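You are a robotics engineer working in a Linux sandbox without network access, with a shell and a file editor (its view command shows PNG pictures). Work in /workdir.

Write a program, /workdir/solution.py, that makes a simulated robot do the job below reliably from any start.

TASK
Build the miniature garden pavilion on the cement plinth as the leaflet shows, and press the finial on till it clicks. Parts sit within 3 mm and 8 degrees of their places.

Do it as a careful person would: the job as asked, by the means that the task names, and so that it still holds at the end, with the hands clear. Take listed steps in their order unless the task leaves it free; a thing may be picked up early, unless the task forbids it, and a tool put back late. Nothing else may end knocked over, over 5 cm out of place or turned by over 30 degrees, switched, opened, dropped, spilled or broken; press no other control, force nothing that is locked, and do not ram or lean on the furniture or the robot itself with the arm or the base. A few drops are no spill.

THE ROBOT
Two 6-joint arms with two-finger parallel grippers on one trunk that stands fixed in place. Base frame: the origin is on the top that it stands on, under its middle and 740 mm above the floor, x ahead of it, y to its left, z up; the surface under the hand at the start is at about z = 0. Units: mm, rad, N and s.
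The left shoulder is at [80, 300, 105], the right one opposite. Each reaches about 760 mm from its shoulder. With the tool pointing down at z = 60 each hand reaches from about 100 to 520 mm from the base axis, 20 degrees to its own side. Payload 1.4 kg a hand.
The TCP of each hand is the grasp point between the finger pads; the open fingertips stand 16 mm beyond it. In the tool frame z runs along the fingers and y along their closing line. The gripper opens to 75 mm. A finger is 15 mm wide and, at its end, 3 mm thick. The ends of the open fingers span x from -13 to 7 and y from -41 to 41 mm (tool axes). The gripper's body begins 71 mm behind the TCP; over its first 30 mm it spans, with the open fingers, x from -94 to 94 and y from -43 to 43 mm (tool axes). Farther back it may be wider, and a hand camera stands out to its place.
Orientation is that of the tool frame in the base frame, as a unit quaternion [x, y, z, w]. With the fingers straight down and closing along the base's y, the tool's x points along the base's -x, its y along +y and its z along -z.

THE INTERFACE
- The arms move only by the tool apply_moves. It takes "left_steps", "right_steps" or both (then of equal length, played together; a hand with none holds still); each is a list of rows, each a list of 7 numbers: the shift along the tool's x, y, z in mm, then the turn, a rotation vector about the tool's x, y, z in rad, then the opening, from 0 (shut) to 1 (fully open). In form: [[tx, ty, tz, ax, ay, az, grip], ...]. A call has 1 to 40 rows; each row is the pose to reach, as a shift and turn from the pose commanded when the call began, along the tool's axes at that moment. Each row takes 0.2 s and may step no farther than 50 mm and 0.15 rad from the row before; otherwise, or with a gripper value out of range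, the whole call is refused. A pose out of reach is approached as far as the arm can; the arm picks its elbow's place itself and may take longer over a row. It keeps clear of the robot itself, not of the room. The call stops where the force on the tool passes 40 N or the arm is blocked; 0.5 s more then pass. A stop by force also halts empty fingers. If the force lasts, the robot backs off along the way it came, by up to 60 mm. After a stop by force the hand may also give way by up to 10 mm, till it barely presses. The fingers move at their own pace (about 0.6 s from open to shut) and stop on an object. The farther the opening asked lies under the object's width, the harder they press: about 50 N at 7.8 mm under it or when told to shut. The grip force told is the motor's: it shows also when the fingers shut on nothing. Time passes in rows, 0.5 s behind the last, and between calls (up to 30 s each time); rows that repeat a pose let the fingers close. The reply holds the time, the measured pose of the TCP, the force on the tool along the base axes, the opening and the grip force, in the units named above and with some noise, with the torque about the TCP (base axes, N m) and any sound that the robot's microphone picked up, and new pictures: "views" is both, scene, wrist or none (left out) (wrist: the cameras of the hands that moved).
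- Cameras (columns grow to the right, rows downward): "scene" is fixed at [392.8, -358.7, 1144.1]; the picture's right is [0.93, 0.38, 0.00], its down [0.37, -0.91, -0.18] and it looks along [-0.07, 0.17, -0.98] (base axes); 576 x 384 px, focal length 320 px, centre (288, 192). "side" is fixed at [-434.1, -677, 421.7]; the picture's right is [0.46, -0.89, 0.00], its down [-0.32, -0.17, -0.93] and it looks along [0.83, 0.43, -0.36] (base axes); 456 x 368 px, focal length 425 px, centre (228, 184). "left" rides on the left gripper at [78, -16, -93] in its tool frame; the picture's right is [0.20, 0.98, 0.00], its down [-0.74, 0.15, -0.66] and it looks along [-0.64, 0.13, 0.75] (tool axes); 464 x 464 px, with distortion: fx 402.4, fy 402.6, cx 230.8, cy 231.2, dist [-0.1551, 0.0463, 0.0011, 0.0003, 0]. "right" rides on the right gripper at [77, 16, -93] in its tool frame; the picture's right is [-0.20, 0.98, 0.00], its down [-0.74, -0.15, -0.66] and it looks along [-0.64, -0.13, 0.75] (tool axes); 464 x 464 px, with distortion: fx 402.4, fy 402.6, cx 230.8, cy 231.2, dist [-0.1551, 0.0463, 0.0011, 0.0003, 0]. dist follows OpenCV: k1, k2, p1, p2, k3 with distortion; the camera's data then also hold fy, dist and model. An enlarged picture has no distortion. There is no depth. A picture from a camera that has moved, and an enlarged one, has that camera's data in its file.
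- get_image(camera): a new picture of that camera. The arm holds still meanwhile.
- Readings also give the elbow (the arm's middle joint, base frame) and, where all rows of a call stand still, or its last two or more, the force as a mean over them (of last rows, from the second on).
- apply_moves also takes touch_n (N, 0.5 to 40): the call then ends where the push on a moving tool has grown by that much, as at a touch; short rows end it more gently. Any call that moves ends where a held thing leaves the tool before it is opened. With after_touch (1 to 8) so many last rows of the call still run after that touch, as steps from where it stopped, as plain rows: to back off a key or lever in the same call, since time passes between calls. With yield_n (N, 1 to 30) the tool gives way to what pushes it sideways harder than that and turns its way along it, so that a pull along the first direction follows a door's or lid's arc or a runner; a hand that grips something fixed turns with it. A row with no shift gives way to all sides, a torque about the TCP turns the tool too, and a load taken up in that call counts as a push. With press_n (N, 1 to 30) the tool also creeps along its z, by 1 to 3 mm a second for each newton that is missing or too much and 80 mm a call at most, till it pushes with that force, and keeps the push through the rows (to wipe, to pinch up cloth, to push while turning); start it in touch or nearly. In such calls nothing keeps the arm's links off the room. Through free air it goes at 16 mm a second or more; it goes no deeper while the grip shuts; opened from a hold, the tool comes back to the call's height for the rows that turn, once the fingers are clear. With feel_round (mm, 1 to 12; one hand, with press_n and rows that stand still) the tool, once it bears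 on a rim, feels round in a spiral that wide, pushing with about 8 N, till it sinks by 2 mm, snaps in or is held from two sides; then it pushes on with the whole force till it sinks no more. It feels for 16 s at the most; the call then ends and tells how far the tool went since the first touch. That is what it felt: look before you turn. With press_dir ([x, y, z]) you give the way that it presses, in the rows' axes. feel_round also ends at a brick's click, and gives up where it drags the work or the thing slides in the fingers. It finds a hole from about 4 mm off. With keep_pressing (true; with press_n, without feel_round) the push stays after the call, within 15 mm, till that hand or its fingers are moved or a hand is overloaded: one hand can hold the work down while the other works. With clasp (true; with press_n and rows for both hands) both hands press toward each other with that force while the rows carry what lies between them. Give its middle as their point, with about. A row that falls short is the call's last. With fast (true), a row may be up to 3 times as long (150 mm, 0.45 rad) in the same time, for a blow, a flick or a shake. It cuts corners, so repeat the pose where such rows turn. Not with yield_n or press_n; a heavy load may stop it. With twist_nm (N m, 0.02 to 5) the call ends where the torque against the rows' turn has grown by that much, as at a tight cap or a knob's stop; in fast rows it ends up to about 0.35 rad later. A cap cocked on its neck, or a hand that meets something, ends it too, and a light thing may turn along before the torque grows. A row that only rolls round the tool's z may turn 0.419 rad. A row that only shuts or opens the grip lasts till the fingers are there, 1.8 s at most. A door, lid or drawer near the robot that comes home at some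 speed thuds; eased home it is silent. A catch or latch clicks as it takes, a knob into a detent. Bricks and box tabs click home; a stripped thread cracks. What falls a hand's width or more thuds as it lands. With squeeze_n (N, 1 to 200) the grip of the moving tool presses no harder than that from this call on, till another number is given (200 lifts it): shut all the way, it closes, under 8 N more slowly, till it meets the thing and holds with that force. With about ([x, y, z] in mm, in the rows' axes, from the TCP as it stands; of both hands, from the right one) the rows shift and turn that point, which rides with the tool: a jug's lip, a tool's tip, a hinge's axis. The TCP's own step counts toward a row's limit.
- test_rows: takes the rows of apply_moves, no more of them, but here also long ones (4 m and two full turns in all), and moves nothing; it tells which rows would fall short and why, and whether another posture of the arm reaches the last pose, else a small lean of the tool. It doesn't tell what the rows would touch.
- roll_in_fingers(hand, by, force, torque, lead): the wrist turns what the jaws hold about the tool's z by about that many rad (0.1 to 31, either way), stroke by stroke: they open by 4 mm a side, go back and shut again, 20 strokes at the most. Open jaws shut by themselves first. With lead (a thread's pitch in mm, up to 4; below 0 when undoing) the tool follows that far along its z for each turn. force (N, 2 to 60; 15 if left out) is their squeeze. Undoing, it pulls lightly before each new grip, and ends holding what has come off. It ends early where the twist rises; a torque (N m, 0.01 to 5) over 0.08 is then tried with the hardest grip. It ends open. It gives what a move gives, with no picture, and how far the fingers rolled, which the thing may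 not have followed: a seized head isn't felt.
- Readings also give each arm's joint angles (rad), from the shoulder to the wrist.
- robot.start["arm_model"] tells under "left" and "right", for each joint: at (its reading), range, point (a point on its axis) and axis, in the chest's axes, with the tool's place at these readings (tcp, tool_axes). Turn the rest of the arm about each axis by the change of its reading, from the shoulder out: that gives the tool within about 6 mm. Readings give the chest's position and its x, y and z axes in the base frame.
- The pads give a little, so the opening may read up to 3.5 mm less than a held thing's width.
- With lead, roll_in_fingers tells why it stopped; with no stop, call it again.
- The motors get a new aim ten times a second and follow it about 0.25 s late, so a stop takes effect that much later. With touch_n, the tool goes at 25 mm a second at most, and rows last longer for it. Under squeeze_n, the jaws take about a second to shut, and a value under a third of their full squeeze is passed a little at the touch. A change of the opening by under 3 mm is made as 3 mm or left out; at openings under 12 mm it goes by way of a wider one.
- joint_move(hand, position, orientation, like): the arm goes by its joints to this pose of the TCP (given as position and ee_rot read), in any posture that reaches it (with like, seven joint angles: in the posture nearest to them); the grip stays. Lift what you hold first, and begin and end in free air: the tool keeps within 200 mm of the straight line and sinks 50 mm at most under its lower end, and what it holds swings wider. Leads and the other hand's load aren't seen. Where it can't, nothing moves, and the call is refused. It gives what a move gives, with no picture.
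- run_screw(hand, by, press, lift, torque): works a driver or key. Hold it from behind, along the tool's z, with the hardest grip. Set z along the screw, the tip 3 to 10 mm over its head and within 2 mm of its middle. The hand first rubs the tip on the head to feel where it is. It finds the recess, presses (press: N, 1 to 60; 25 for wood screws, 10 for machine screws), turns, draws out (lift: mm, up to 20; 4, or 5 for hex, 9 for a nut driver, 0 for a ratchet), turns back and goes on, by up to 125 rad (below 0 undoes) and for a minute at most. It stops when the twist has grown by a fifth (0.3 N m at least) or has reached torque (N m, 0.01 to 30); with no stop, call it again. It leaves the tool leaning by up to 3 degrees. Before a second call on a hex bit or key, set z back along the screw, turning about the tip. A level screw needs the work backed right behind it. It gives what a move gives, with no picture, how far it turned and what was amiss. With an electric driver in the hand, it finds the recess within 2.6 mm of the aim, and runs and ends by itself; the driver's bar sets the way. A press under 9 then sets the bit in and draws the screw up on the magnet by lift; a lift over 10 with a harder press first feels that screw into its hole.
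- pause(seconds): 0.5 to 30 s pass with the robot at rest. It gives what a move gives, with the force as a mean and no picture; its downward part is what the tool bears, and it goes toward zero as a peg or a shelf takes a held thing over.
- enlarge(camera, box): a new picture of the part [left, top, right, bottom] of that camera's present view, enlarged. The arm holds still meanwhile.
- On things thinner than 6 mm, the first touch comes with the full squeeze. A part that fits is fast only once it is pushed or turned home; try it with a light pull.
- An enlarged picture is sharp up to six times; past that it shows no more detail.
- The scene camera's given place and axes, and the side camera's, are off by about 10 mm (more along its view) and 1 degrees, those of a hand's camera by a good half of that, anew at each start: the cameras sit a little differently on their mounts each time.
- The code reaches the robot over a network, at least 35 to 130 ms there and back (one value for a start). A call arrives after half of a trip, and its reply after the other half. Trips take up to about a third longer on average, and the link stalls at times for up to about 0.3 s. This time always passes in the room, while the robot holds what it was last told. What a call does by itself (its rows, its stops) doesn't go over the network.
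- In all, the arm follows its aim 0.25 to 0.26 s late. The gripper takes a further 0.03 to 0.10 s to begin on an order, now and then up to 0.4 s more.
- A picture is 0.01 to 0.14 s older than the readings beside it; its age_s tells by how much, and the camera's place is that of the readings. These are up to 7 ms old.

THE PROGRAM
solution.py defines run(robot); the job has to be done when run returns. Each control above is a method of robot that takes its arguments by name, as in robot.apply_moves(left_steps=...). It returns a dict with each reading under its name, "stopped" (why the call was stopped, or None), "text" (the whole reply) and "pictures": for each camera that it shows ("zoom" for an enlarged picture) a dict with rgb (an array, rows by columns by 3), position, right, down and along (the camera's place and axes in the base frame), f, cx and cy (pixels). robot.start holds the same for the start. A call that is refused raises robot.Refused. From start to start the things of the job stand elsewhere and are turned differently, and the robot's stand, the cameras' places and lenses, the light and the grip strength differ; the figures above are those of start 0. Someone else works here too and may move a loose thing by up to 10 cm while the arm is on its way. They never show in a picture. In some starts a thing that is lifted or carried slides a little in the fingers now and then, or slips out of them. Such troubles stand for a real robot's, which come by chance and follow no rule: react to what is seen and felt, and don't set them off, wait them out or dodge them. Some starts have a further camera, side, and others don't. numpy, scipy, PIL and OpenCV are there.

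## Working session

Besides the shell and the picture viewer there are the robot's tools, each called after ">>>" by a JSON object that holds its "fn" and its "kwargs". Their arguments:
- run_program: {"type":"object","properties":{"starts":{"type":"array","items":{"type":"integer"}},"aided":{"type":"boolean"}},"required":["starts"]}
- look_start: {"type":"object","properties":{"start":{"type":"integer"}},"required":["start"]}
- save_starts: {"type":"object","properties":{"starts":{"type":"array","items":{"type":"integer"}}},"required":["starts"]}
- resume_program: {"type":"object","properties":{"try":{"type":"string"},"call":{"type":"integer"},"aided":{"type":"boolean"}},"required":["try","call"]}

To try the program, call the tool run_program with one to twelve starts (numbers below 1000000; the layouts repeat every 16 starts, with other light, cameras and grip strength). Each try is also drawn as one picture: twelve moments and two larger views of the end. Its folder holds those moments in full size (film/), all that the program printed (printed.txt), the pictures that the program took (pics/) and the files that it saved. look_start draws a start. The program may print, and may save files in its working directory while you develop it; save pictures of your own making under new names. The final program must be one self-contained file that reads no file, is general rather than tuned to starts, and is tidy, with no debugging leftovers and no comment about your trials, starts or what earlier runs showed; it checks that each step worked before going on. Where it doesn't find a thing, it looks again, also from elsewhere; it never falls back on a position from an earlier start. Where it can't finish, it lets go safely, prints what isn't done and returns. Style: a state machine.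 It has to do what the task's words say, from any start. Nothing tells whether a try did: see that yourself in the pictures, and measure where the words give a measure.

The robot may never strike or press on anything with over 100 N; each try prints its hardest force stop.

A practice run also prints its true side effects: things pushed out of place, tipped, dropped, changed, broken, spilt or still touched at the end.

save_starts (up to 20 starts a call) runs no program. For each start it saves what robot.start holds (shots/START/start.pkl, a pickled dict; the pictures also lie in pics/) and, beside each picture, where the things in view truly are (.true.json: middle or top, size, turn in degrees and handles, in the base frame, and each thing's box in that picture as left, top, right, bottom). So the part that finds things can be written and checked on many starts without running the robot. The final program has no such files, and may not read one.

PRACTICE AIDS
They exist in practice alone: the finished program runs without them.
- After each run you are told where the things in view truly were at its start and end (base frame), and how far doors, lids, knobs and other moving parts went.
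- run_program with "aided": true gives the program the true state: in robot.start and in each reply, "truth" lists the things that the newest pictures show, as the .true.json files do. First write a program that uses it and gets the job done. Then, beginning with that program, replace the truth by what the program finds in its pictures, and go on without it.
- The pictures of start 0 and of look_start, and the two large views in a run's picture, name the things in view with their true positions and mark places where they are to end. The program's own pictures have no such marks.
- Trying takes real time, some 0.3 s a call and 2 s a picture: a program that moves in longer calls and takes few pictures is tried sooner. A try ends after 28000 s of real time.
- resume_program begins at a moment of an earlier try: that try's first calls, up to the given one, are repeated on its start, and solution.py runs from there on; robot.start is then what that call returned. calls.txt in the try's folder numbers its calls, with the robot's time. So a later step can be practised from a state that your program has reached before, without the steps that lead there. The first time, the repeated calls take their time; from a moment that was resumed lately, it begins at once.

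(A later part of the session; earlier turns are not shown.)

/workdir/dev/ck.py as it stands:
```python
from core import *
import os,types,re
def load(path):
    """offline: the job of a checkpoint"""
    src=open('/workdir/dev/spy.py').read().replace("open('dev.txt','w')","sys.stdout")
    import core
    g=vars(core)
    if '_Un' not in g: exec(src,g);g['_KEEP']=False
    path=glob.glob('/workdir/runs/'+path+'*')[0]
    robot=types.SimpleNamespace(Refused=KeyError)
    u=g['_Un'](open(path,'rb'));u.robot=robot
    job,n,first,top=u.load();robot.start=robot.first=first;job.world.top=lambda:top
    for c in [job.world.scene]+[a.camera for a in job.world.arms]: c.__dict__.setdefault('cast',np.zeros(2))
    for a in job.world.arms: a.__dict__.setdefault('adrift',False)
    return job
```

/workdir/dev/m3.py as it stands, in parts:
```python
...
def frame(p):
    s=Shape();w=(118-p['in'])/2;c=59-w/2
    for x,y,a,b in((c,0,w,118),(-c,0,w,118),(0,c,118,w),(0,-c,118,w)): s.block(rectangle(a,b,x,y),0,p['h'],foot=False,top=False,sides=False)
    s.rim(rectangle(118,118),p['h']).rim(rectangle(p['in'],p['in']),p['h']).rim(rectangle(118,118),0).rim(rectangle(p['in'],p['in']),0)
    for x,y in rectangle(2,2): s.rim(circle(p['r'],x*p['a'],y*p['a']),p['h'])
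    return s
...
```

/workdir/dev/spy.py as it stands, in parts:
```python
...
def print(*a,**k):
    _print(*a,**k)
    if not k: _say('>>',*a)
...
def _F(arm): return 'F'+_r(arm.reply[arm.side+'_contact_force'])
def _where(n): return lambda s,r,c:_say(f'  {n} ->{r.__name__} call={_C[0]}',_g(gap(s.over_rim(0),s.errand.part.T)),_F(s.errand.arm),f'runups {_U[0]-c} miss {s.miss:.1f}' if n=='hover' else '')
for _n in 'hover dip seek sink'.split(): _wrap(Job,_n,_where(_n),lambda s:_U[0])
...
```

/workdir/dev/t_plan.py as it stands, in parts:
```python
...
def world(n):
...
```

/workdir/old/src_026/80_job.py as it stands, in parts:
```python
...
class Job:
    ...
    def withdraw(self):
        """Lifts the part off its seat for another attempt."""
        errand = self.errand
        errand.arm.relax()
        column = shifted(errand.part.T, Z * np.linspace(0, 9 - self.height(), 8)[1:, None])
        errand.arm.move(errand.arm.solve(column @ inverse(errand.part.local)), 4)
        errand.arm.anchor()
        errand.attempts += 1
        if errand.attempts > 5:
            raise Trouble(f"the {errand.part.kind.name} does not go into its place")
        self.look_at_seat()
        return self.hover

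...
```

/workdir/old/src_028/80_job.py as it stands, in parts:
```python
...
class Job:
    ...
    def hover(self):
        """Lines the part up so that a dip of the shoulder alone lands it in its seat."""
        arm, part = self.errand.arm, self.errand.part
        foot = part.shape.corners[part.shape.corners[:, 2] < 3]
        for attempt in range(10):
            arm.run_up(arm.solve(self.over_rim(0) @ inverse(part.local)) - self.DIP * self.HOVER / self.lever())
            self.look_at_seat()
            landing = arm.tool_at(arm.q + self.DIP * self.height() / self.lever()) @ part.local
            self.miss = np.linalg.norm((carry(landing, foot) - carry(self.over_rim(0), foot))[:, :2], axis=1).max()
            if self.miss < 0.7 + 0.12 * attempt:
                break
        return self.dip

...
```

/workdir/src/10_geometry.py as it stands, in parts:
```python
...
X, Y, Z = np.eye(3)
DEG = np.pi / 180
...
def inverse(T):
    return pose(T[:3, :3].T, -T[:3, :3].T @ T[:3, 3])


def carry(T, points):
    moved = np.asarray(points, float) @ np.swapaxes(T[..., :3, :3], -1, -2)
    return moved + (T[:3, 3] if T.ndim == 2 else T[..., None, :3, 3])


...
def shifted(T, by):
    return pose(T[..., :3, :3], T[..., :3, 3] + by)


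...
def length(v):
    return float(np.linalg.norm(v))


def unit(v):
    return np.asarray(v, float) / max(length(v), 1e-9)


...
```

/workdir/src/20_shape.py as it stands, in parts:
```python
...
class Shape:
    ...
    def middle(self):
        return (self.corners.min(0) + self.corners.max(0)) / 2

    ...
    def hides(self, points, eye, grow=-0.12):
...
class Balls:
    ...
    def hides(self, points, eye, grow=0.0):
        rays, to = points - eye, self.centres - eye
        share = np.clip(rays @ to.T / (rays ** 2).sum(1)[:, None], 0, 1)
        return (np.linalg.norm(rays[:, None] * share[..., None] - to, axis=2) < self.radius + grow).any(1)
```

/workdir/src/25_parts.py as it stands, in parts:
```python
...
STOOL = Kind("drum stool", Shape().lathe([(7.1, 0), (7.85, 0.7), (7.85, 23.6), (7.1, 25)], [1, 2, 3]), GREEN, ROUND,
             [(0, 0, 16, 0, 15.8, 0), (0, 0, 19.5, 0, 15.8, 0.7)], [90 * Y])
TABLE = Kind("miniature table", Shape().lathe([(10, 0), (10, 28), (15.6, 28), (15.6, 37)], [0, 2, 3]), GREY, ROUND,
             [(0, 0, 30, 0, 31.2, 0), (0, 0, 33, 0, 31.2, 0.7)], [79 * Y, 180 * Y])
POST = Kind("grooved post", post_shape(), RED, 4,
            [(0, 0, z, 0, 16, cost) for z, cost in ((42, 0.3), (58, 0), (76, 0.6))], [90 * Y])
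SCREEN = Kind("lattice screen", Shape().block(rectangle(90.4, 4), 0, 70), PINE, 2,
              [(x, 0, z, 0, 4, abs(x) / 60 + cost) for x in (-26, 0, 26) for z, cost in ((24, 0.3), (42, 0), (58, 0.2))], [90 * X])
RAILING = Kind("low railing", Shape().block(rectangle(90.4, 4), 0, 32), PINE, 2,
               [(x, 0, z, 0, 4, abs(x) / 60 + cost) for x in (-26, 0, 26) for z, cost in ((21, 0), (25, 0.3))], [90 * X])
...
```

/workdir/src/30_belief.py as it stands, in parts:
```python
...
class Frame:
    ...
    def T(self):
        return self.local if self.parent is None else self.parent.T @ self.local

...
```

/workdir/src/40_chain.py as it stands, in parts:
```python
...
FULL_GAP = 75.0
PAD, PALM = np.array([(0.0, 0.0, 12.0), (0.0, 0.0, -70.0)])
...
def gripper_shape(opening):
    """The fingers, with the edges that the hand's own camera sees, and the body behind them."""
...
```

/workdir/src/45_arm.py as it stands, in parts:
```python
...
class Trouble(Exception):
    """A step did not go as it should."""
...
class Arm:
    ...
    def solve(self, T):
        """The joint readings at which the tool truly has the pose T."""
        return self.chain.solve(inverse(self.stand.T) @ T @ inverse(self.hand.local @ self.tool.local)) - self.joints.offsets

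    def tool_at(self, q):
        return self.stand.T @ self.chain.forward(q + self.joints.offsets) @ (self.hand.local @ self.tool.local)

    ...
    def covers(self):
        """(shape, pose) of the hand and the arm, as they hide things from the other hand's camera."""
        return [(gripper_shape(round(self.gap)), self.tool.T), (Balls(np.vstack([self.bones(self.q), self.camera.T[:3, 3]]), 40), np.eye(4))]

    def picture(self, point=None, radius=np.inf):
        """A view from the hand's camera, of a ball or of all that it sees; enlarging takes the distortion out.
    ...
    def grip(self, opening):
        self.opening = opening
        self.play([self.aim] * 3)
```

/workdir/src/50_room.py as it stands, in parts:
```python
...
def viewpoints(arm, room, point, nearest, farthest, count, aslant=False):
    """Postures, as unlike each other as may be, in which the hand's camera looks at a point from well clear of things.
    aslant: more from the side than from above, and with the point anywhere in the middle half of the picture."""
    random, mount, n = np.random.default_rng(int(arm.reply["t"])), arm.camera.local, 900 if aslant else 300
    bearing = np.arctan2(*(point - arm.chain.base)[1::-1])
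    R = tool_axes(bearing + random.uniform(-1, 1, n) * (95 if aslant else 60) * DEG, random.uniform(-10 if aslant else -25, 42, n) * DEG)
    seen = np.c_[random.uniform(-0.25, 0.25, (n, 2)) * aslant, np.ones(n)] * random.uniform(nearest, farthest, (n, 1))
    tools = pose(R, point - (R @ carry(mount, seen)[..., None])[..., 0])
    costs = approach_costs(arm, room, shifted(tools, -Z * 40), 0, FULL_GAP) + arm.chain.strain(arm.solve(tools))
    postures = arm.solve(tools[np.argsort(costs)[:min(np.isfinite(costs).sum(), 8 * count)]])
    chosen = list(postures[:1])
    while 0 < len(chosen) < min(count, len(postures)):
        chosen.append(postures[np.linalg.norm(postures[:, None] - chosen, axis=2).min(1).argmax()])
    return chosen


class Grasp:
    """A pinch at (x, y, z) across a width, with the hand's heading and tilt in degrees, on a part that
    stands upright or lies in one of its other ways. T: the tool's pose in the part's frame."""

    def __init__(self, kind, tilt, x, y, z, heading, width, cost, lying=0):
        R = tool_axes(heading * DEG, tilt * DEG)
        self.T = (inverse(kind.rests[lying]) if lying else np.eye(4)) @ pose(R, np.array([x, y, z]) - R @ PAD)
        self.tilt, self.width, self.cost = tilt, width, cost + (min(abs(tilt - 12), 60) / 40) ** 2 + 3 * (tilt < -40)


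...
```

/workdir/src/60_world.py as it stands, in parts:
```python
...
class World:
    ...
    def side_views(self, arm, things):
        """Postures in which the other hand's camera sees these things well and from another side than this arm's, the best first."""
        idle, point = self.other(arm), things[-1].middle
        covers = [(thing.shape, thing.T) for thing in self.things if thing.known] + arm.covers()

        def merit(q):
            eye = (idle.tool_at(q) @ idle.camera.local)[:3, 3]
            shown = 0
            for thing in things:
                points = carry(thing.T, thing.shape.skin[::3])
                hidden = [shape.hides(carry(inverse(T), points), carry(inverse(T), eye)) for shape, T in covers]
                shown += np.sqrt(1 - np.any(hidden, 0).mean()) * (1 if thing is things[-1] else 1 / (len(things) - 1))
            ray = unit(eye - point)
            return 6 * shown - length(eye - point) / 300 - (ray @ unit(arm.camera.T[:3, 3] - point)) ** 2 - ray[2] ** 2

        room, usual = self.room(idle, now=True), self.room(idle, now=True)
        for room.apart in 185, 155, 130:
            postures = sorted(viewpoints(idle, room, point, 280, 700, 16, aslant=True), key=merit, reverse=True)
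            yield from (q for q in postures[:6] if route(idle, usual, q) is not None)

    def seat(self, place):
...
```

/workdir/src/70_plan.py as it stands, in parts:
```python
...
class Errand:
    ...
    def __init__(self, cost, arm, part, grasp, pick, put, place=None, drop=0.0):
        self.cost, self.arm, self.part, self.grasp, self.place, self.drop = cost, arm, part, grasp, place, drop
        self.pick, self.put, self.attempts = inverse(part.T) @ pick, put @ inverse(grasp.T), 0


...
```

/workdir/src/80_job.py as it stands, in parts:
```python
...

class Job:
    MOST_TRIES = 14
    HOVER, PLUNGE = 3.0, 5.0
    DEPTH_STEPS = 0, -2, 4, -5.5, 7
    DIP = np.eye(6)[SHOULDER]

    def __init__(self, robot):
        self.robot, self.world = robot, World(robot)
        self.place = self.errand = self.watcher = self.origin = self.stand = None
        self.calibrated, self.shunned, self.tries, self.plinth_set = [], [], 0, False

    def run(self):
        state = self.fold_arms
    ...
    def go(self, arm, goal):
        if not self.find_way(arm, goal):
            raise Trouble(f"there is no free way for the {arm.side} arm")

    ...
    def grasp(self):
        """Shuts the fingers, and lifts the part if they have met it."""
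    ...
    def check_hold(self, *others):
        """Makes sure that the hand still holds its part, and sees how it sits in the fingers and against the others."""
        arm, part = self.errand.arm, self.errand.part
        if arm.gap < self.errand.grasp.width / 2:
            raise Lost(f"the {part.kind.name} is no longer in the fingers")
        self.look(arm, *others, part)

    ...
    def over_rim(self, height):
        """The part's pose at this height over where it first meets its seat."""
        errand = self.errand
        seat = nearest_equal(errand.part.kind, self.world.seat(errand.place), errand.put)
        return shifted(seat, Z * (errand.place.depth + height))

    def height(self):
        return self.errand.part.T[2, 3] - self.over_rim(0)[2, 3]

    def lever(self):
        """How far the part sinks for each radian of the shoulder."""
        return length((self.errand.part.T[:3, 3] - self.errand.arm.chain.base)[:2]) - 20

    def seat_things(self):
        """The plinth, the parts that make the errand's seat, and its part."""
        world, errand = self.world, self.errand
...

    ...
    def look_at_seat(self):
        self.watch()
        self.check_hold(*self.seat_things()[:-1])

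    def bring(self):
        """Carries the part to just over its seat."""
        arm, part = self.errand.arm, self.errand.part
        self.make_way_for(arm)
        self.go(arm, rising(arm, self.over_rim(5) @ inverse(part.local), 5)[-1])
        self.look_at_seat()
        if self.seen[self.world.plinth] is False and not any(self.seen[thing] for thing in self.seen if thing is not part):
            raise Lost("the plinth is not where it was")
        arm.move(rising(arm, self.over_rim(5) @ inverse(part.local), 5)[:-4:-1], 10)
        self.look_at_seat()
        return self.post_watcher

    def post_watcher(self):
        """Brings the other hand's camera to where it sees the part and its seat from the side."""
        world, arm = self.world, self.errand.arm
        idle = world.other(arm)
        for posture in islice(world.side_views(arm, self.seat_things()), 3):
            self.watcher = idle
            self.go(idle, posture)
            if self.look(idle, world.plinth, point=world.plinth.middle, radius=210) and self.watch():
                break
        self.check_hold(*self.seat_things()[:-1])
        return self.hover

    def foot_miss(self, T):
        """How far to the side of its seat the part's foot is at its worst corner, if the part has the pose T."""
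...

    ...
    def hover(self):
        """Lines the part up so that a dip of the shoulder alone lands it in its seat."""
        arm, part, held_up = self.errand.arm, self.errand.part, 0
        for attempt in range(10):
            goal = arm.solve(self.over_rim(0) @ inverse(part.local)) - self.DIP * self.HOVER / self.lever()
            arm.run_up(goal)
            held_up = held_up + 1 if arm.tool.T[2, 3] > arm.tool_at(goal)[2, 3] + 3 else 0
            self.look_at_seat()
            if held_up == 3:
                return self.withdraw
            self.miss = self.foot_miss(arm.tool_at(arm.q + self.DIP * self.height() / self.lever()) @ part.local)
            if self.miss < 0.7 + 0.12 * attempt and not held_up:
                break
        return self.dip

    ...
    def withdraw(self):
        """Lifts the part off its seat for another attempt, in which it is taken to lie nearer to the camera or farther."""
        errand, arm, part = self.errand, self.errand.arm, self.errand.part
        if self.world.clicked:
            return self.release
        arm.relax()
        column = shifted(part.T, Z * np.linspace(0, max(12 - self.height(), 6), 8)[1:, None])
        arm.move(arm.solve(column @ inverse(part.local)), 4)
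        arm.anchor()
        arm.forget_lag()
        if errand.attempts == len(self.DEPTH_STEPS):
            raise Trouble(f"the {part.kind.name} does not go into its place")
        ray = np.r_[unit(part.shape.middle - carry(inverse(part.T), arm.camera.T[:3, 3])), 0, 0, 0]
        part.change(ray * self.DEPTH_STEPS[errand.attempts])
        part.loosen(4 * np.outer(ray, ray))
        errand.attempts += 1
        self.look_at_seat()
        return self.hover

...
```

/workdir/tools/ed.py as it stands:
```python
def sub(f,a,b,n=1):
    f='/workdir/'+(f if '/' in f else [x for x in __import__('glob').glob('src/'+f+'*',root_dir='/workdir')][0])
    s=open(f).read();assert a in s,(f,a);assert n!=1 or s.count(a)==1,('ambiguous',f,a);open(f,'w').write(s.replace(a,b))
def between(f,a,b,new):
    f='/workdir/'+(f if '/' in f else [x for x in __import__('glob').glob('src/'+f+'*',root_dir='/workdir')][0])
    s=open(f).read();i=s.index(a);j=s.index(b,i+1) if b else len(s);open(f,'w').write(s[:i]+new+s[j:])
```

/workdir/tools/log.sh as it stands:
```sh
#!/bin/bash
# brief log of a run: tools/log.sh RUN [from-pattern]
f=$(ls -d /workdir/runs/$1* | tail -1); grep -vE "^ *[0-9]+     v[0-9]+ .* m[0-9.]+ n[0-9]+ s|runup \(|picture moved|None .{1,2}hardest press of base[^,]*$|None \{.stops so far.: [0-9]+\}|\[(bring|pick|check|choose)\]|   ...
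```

View /workdir/view/m.png

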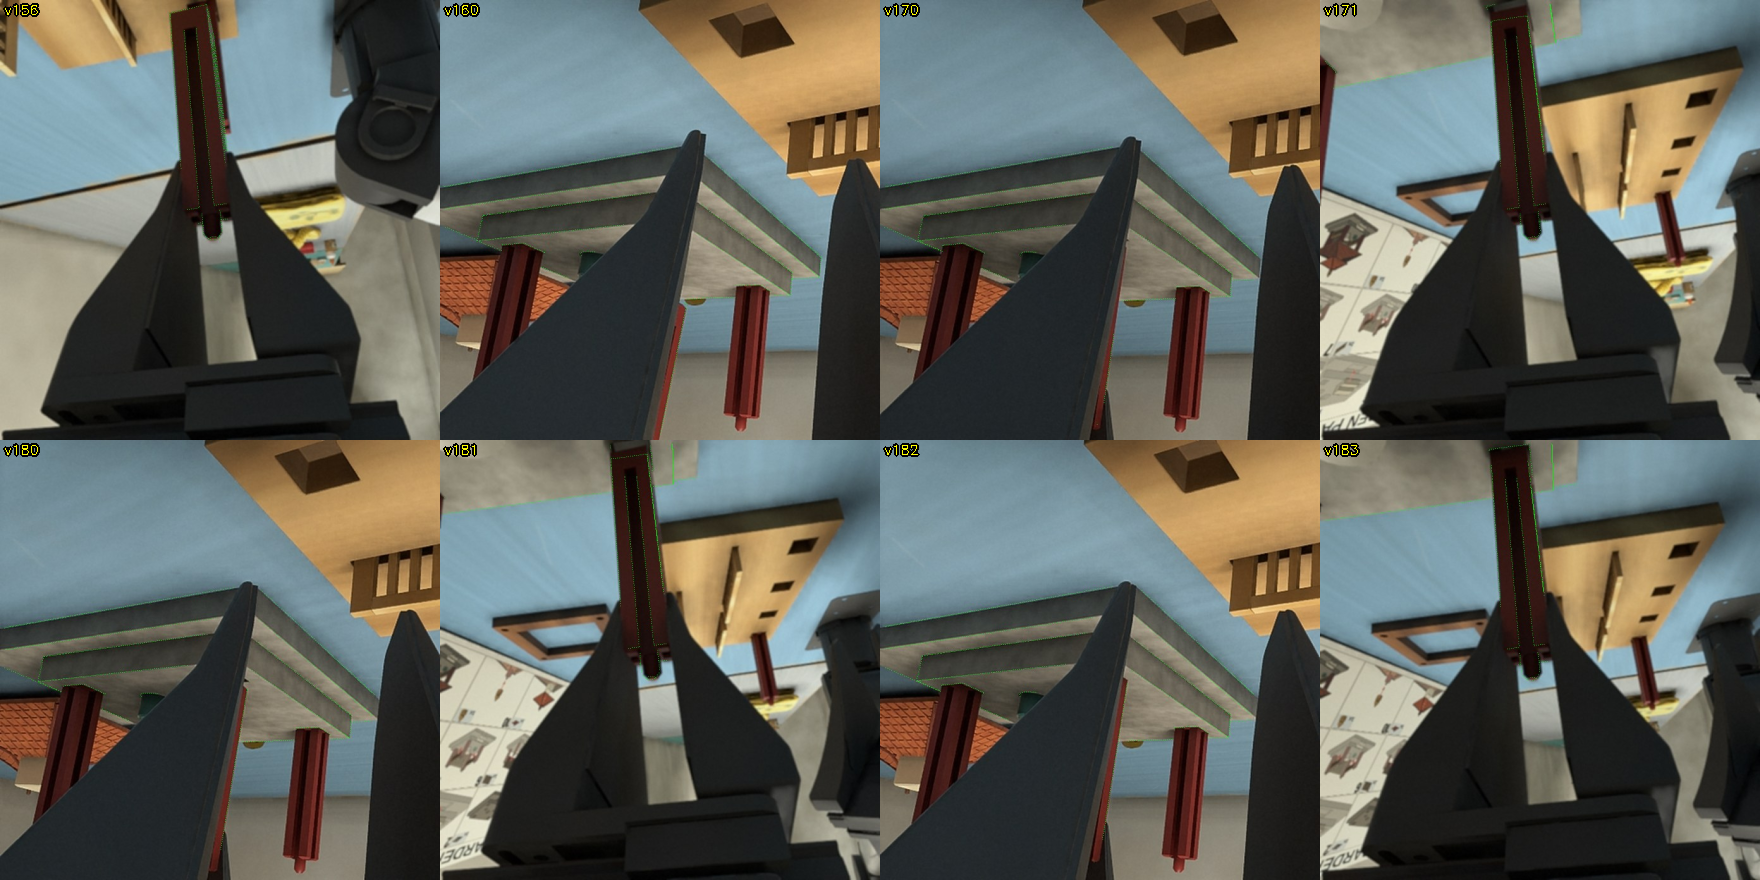

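```bash
cd /workdir; for r in 038_start68 038_start69; do awk '/ watcher /{print; getline; getline; for(i=0;i<5;i++){getline l; if(l~/ v[0-9]+ /) print "      " l}}' runs/$r/dev.txt | sed 's|  *| |g' | cut -c1-60 | awk '/watcher/{printf "\n%s |",$0;next}{printf " %s:%s %s %s;",$2,substr($3,1,4),$(NF>6?4:NF-1),$5}' | cut -c1-190 | sed -n '5,16p'; echo; done; tools/log.sh 038_start69 | grep -vE "lean \(|strive|find|False" | cut -c1-110 | awk '/errand grooved/{f=1} /errand lattice/{f=0} f' | grep -E "errand|dip ->|watcher" | head -40
```

```text
 226 watcher (-85 341 95) own (-99 -50 80) | v99:mini table m0.79; v100:plin m0.84 n244; v100:mini table m0.66; v101:plin m0.80 n658;
 295 watcher None own (-4 107 75) | v124:groo post m0.88; v125:plin m0.85 n232; v125:groo post m0.88;
 347 watcher (50 400 55) own (-104 30 97) | v141:groo post m0.94; v142:plin m0.75 n207; v142:groo post m0.70; v143:plin m0.75 n321;
 405 watcher (-210 210 20) own (-39 -115 75) | v163:plin m0.65 n110; v163:groo post m0.73; v164:plin m0.77 n350;
 683 watcher (-196 245 46) own (-28 -121 67) | v289:groo post m0.89; v290:plin m0.70 n48; v290:groo post m0.90; v291:plin m0.77 n303;
 861 watcher (-255 205 1) own (-29 -121 60) | v358:groo post m0.92; v359:plin m0.91 n32; v359:groo post m0.92;
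1061 watcher (-186 231 58) own (-29 -124 45) | v443:groo post m0.89; v444:groo post m0.89; v445:plin m0.78 n252; v445:groo post m0.89;
1197 watcher (-247 182 68) own (-29 -124 43) | v511:groo post m0.89; v512:plin m0.63 n136; v512:groo post m0.90;
1387 watcher (-54 350 129) own (-127 23 36) | v590:groo post m0.78; v591:groo post m0.74; v592:plin m0.81 n427;
1472 watcher (-113 288 -28) own (-112 34 77) | v637:groo post m0.92; v637:groo post m0.92; v637:groo post m0.92; v637:groo post m0.62; v637:latt screen m0.87;
1555 watcher (-282 211 21) own (-40 -101 83) | v673:groo post m0.92; v673:groo post m0.78; v673:groo post m0.86; v673:low railing m0.87; v674:plin m0.65 n86;
1601 watcher None own (-2 97 75) | v692:groo post m0.87; v692:groo post m0.70; v692:low railing m0.75; v693:plin m0.86 n193;

 218 watcher (166 316 39) own (76 -89 68) | v87:mini table m0.60; v88:plin m0.88 n299; v88:mini table m0.76;
 317 watcher (18 336 105) own (-39 -107 91) | v111:groo post m0.72; v112:plin m0.88 n412; v112:groo post m0.78;
 365 watcher (110 326 9) own (-114 23 90) | v130:groo post m0.71; v131:plin m0.94 n240; v131:groo post m0.79; v132:plin m0.88 n394;
 507 watcher (108 330 72) own (-116 21 83) | v197:groo post m0.74; v198:plin m0.92 n173; v198:groo post m0.88; v199:plin m0.90 n380;
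 659 watcher (-125 369 98) own (-117 21 84) | v270:groo post m0.91; v271:plin m0.89 n148; v271:groo post m0.80; v272:plin m0.85 n438;
 738 watcher (57 -277 52) own (-3 108 109) | v305:groo post m0.92; v306:plin m0.81 n397; v306:groo post m0.77; v307:plin m0.74 n353;
 782 watcher (-189 286 103) own (-39 -122 53) | v324:groo post m0.88; v325:plin m0.80 n194; v325:groo post m0.76; v326:plin m0.78 n406;
 848 watcher (50 370 45) own (-121 32 56) | v355:groo post m0.79; v355:groo post m0.71; v355:groo post m0.70; v355:groo post m0.73; v355:latt screen m0.91;
 908 watcher (-209 279 25) own (-37 -105 74) | v379:groo post m0.89; v379:groo post m0.91; v379:groo post m0.85; v379:groo post m0.94; v379:low railing m0.91;
 973 watcher (-134 340 67) own (-34 -95 35) | v405:groo post m0.85; v405:groo post m0.92; v405:groo post m0.59; v405:low railing m0.62; v406:plin m0.72 n105;
1039 watcher None own (-49 127 70) | v433:groo post m0.76; v433:groo post m0.81; v433:groo post m0.72; v433:beam frame m0.76;
1080 watcher (-186 258 16) own (-38 -106 85) | v450:beam frame m0.68; v450:larg roof m0.77; v451:larg roof m0.86; v452:plin m0.74 n318;

 295 errand grooved post right tilt 20 hold (0.0 0.0 76.0) cost 8.2 drop 0 place (50.0 50.0 18.0)
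 317 watcher (18 336 105) own (-39 -107 91)
 323 dip ->sink call=412 (-0.2 0.1 -5.7 0.8 0.9 0.2) F(-0.5 -0.1 0.4) 
 338 errand grooved post right tilt 20 hold (0.0 0.0 76.0) cost 7.9 drop 0 place (-50.0 50.0 18.0)
 365 watcher (110 326 9) own (-114 23 90)
 387 dip ->withdraw call=504 (-0.6 -0.7 -1.4 -0.2 0.5 0.2) F(-2.5 -0.3 13.8) 
 406 dip ->withdraw call=524 (-0.5 -0.8 -1.4 -0.2 0.5 0.0) F(-3.4 -1.4 14.5) 
 430 dip ->withdraw call=549 (-0.6 -0.7 -1.5 -0.2 0.6 0.1) F(-2.5 -1.1 13.5) 
 442 dip ->withdraw call=562 (-0.3 -0.6 -1.7 -0.1 0.3 0.0) F(-2.7 0.3 13.2) 
 460 dip ->withdraw call=585 (-0.7 -0.5 -1.5 -0.2 0.6 0.2) F(-2.6 -0.7 14.0) 
 471 dip ->withdraw call=598 (-0.4 -0.4 -1.6 -0.0 -0.1 0.1) F(-2.3 -0.1 11.3) 
 491 errand grooved post right tilt 20 hold (0.0 0.0 76.0) cost 14.9 drop 0 place (-50.0 50.0 18.0)
 507 watcher (108 330 72) own (-116 21 83)
 527 dip ->withdraw call=649 (-0.3 -0.7 -1.4 -0.1 0.6 0.2) F(-2.5 -0.3 14.4) 
 553 dip ->withdraw call=677 (-0.4 -0.6 -0.9 -0.4 0.5 0.3) F(-2.4 -0.8 13.9) 
 563 dip ->withdraw call=690 (-0.5 -0.5 -1.1 0.0 0.1 0.0) F(-1.8 -1.4 12.5) 
 581 dip ->withdraw call=709 (-0.1 -0.8 -1.3 -0.4 0.8 0.3) F(-2.2 -1.4 12.9) 
 605 dip ->withdraw call=734 (-0.6 -0.5 -1.1 -0.1 0.6 0.1) F(-2.3 -0.9 13.3) 
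 620 dip ->withdraw call=750 (-0.4 -0.5 -0.9 -0.0 0.3 0.2) F(-3.2 0.4 13.0) 
 644 errand grooved post right tilt 30 hold (0.0 0.0 76.0) cost 15.0 drop 0 place (-50.0 50.0 18.0)
 659 watcher (-125 369 98) own (-117 21 84)
 678 dip ->sink call=801 (0.2 -0.1 -5.5 -0.7 0.8 0.0) F(-0.4 0.1 1.4) 
 717 errand grooved post left tilt 10 hold (0.0 0.0 76.0) cost 8.0 drop 0 place (50.0 -50.0 18.0)
 738 watcher (57 -277 52) own (-3 108 109)
 744 dip ->sink call=928 (0.2 0.1 -6.5 -0.5 0.3 0.1) F(-0.7 -0.2 1.3) 
 757 errand grooved post right tilt 40 hold (0.0 0.0 76.0) cost 8.5 drop 0 place (-50.0 -50.0 18.0)
 782 watcher (-189 286 103) own (-39 -122 53)
 814 dip ->sink call=1017 (-0.1 -2.8 -3.5 0.0 -0.3 -0.3) F(-2.3 -2.6 9.7) 
```

```bash
cd /workdir/dev; cat > t_x.py <<'E'
from ck import *
np.set_printoptions(precision=0,suppress=True,linewidth=170)
j=load('038_start68/ck0536');w=j.world
a=w.arms[1]
for kind in POST,STOOL,TABLE,SCREEN,RAILING:
  for h in kind.holds:
    if h[0]: continue
    out=[]
    for tilt in range(-20,71,10):
        g=Grasp(kind,tilt,*h);p=carry(inverse(g.T@a.told_mount),np.zeros(3));out.append(np.arctan2(-p[1],p[2])/DEG)
    print(kind.name,h[2],np.array(out))
print(a.told_mount.round(2))
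E
python3 t_x.py; head -20 ../src/10_geometry.py
```

```text
grooved post 42 [ 8. 10. 12. 15. 16. 18. 20. 21. 22. 22.]
grooved post 58 [ 9. 12. 15. 18. 20. 23. 25. 27. 28. 29.]
grooved post 76 [10. 14. 17. 21. 24. 27. 30. 32. 35. 36.]
drum stool 16 [ 6.  7.  8.  8.  9. 10. 10. 11. 11. 10.]
drum stool 19.5 [ 6.  7.  8.  9. 10. 11. 12. 12. 12. 12.]
miniature table 30 [ 7.  9. 10. 12. 13. 15. 15. 16. 17. 17.]
miniature table 33 [ 7.  9. 11. 13. 14. 15. 17. 17. 18. 18.]
lattice screen 24 [ 6.  8.  9. 11. 12. 13. 13. 14. 14. 14.]
lattice screen 42 [ 8. 10. 12. 15. 16. 18. 20. 21. 22. 22.]
lattice screen 58 [ 9. 12. 15. 18. 20. 23. 25. 27. 28. 29.]
low railing 21 [ 6.  7.  9. 10. 11. 12. 12. 13. 13. 13.]
low railing 25 [ 7.  8.  9. 11. 12. 13. 14. 14. 14. 14.]
[[ -0.  -1.  -1.  79.]
 [  1.  -0.  -0.  16.]
 [  0.  -1.   1. -94.]
 [  0.   0.   0.   1.]]
import re
from functools import cached_property, lru_cache
from itertools import islice

import cv2
import numpy as np
from scipy.spatial import ConvexHull
from scipy.spatial.transform import Rotation

# ----------------------------------------------------------------------------
# Poses: 4x4 matrices, mm and rad. A small change of pose is (shift, turn).
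# ----------------------------------------------------------------------------

X, Y, Z = np.eye(3)
DEG = np.pi / 180


def turn(vector):
    return cv2.Rodrigues(np.asarray(vector, float))[0]
```

```bash
cd /workdir; PYTHONPATH=tools python3 - <<'E'
from ed import *
sub('10','from scipy.spatial import ConvexHull\n','from scipy.spatial import ConvexHull, distance_matrix\n')
sub('50','''    stands upright or lies in one of its other ways. T: the tool's pose in the part's frame."""
''','''    stands upright or lies in one of its other ways. T: the tool's pose in the part's frame.
    It costs more the more it is tilted, and the nearer the part's foot comes to the edge of the camera's picture."""
''')
sub('50','''        self.tilt, self.width, self.cost = tilt, width, cost + (min(abs(tilt - 12), 60) / 40) ** 2 + 3 * (tilt < -40)
''','''        foot = PAD - z * R[2] - [79, 0, -94]
        off_centre = 41 + np.arctan2(foot[0], foot[2]) / DEG
        self.tilt, self.width = tilt, width
        self.cost = cost + (min(abs(tilt - 12), 60) / 40) ** 2 + 3 * (tilt < -40) + np.clip((off_centre - 21) / 6, 0, 1.5) ** 2
''')
sub('50','''    seen = np.c_[random.uniform(-0.25, 0.25, (n, 2)) * aslant, np.ones(n)]''','''    seen = np.c_[random.uniform((-0.3, -0.4), (0.3, 0.15), (n, 2)) * aslant, np.ones(n)]''')
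sub('50','''aslant: more from the side than from above, and with the point anywhere in the middle half of the picture."""''','''aslant: more from the side than from above, and with the point anywhere around the picture's middle."""''')
between('60','        def merit(q):','        room, usual = ','''        def merit(q):
            tool = idle.tool_at(q)
            camera, shown = tool @ idle.camera.local, 0
            for thing in things:
                skin = thing.shape.skin
                points = carry(thing.T, skin[skin[:, 2] < 45][:100] if thing is things[-1] else skin[:100])
                seen = carry(inverse(camera), points)
                hidden = [(np.abs(seen[:, :2]) > 0.6 * seen[:, 2:]).any(1)]
                for shape, T, halo in covers + [(gripper_shape(round(FULL_GAP)), tool, 5)]:
                    hidden.append(shape.hides(carry(inverse(T), points), carry(inverse(T), camera[:3, 3]), halo))
                shown += np.sqrt(1 - np.any(hidden, 0).mean()) * (1 if thing is things[-1] else 1 / (len(things) - 1))
            ray = unit(camera[:3, 3] - point)
            return 6 * shown - length(camera[:3, 3] - point) / 300 - 1.5 * (ray @ unit(arm.camera.T[:3, 3] - point)) ** 2 - ray[2] ** 2

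''')
sub('60','''        covers = [(thing.shape, thing.T) for thing in self.things if thing.known] + arm.covers()
''','''        covers = [(thing.shape, thing.T, -0.12) for thing in self.things if thing.known] + [(*cover, 2) for cover in arm.covers()]
''')
sub('60','280, 700, 16, aslant=True','280, 700, 40, aslant=True')
sub('80','''            self.watcher = idle
            self.go(idle, posture)''','''            self.watcher = idle
            if idle.opening < FULL_GAP:
                idle.grip(FULL_GAP)
            self.go(idle, posture)''')
sub('80','''    DEPTH_STEPS = 0, -2, 4, -5.5, 7
''','')
sub('80','''    MOST_TRIES = 14
''','''    MOST_TRIES, MOST_MISSES = 14, 7
''')
sub('80','''class Job:
''','''class Aim:
    """Where a part's foot is to be set, against the middle of its seat as the pictures show it. Each miss tells
    how the foot drifts on its way down, and makes it less likely that the seat truly lies where the foot has landed."""
    CATCH = 1.0

    def __init__(self, doubt):
        random = np.random.default_rng(0)
        self.seats = random.multivariate_normal(np.zeros(2), doubt, 900) * random.uniform(0.7, 1.6, (900, 1))
        self.odds, self.drifts, self.offset = np.ones(900), [], np.zeros(2)

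    def missed(self, landing):
        self.drifts.append(np.clip(landing - self.offset, -1.5, 1.5))
        self.odds[np.linalg.norm(self.seats - self.offset - self.drifts[-1], axis=1) < self.CATCH] *= 0.15
        best = self.seats[((distance_matrix(self.seats, self.seats) < self.CATCH) @ self.odds).argmax()]
        self.offset = best - np.sum(self.drifts, 0) / (len(self.drifts) + 1)


class Job:
''')
sub('80','self.place = self.errand = self.watcher = self.origin = self.stand = None','self.place = self.errand = self.aim = self.watcher = self.origin = self.stand = None')
sub('80','''        self.check_hold(*self.seat_things()[:-1])
        return self.hover
''','''        self.check_hold(*self.seat_things()[:-1])
        ray = unit((self.errand.part.middle - arm.camera.T[:3, 3])[:2])
        self.aim = Aim(0.4 * np.eye(2) + (0.4 if self.watcher else 3) * np.outer(ray, ray))
        return self.hover
''')
sub('80','''        arm, part, held_up = self.errand.arm, self.errand.part, 0
        for attempt in range(10):
            goal = arm.solve(self.over_rim(0) @ inverse(part.local)) - self.DIP''','''        arm, part, aside, held_up = self.errand.arm, self.errand.part, np.r_[self.aim.offset, 0], 0
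        for attempt in range(10):
            goal = arm.solve(shifted(self.over_rim(0), aside) @ inverse(part.local)) - self.DIP''')
sub('80','''            self.miss = self.foot_miss(arm.tool_at(arm.q + self.DIP * self.height() / self.lever()) @ part.local)
            if self.miss < 0.7''','''            landing = arm.tool_at(arm.q + self.DIP * self.height() / self.lever()) @ part.local
            if self.foot_miss(shifted(landing, -aside)) < 0.7''')
sub('80','''        """Lifts the part off its seat for another attempt, in which it is taken to lie nearer to the camera or farther."""
        errand, arm, part = self.errand, self.errand.arm, self.errand.part
        if self.world.clicked:
            return self.release
''','''        """Lifts the part off its seat for another attempt."""
        arm, part = self.errand.arm, self.errand.part
        if self.world.clicked:
            return self.release
        self.aim.missed((part.T - self.over_rim(0))[:2, 3])
''')
between('80','        if errand.attempts == len','        self.look_at_seat()\n        return self.hover\n\n    def sink','''        if len(self.aim.drifts) == self.MOST_MISSES:
            raise Trouble(f"the {part.kind.name} does not go into its place")
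''')
sub('70','''self.pick, self.put, self.attempts = inverse(part.T) @ pick, put @ inverse(grasp.T), 0''','''self.pick, self.put = inverse(part.T) @ pick, put @ inverse(grasp.T)''')
E
sed -i "s/f'runups {_U\[0\]-c} miss {s.miss:.1f}' if n=='hover' else ''/f'runups {_U[0]-c} aim {_r(s.aim.offset@s.over_rim(0)[:2,:2])}' if n=='hover' else ''/" dev/spy.py; grep -n "attempts\|\.miss\b" src/*.py dev/spy.py; sed -n '/def withdraw/,/def sink/p' src/80_job.py; cd dev; cat > t_x.py <<'E'
from ck import *
np.set_printoptions(precision=1,suppress=True,linewidth=170)
for h in POST.holds: print([round(Grasp(POST,t,*h).cost,1) for t in range(0,71,10)])
for land in (-.5,-.7),(1.3,-.7),(0,0):
    A=Aim(.4*np.eye(2)+.4*np.outer(X[:2],X[:2]));o=[]
    for k in range(6): A.missed(A.offset+land);o.append(A.offset+land)
    print(land,*o)
E
python3 t_x.py
```

```text
    def withdraw(self):
        """Lifts the part off its seat for another attempt."""
        arm, part = self.errand.arm, self.errand.part
        if self.world.clicked:
            return self.release
        self.aim.missed((part.T - self.over_rim(0))[:2, 3])
        arm.relax()
        column = shifted(part.T, Z * np.linspace(0, max(12 - self.height(), 6), 8)[1:, None])
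        arm.move(arm.solve(column @ inverse(part.local)), 4)
        arm.anchor()
        arm.forget_lag()
        if len(self.aim.drifts) == self.MOST_MISSES:
            raise Trouble(f"the {part.kind.name} does not go into its place")
        self.look_at_seat()
        return self.hover

    def sink(self):
[np.float64(0.4), np.float64(0.3), np.float64(0.3), np.float64(0.5), np.float64(0.8), np.float64(1.2), np.float64(1.8), np.float64(2.5)]
[np.float64(0.1), np.float64(0.0), np.float64(0.0), np.float64(0.3), np.float64(1.1), np.float64(2.1), np.float64(3.2), np.float64(4.3)]
[np.float64(0.7), np.float64(0.6), np.float64(1.0), np.float64(2.0), np.float64(3.3), np.float64(3.8), np.float64(4.3), np.float64(5.0)]
(-0.5, -0.7) [ 0.1 -0.1] [ 0.8 -0.2] [-1.2  0.2] [0.4 1.2] [ 1.5 -0.4] [-1.9  0.5]
(1.3, -0.7) [ 0.3 -0.2] [-0.4 -0.1] [0.9 0.6] [-0.8  0.3] [-0.6 -1.3] [-1.7  0.5]
(0, 0) [0.9 0.1] [-0.8 -0.5] [-0.8  1.1] [ 0.9 -0.8] [-1.8 -0.3] [1.1 1. ]
```

```bash
cd /workdir && ls && wc -l src/* && cat tools/build.sh && cat resume.txt
```

```text
__pycache__
dev
old
pics
resume.txt
runs
shots
solution.py
src
start0
tools
view
   106 src/10_geometry.py
   127 src/20_shape.py
   165 src/25_parts.py
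    93 src/30_belief.py
   258 src/35_vision.py
   136 src/40_chain.py
   219 src/45_arm.py
   168 src/50_room.py
   338 src/60_world.py
   131 src/70_plan.py
    96 src/75_pull.py
   558 src/80_job.py
  2395 total
#!/bin/bash
cd /workdir; cat src/[0-9]*.py "$@" > solution.py; python3 -m py_compile solution.py
/workdir/runs/028_start42/ck0405_choose.pkl
```

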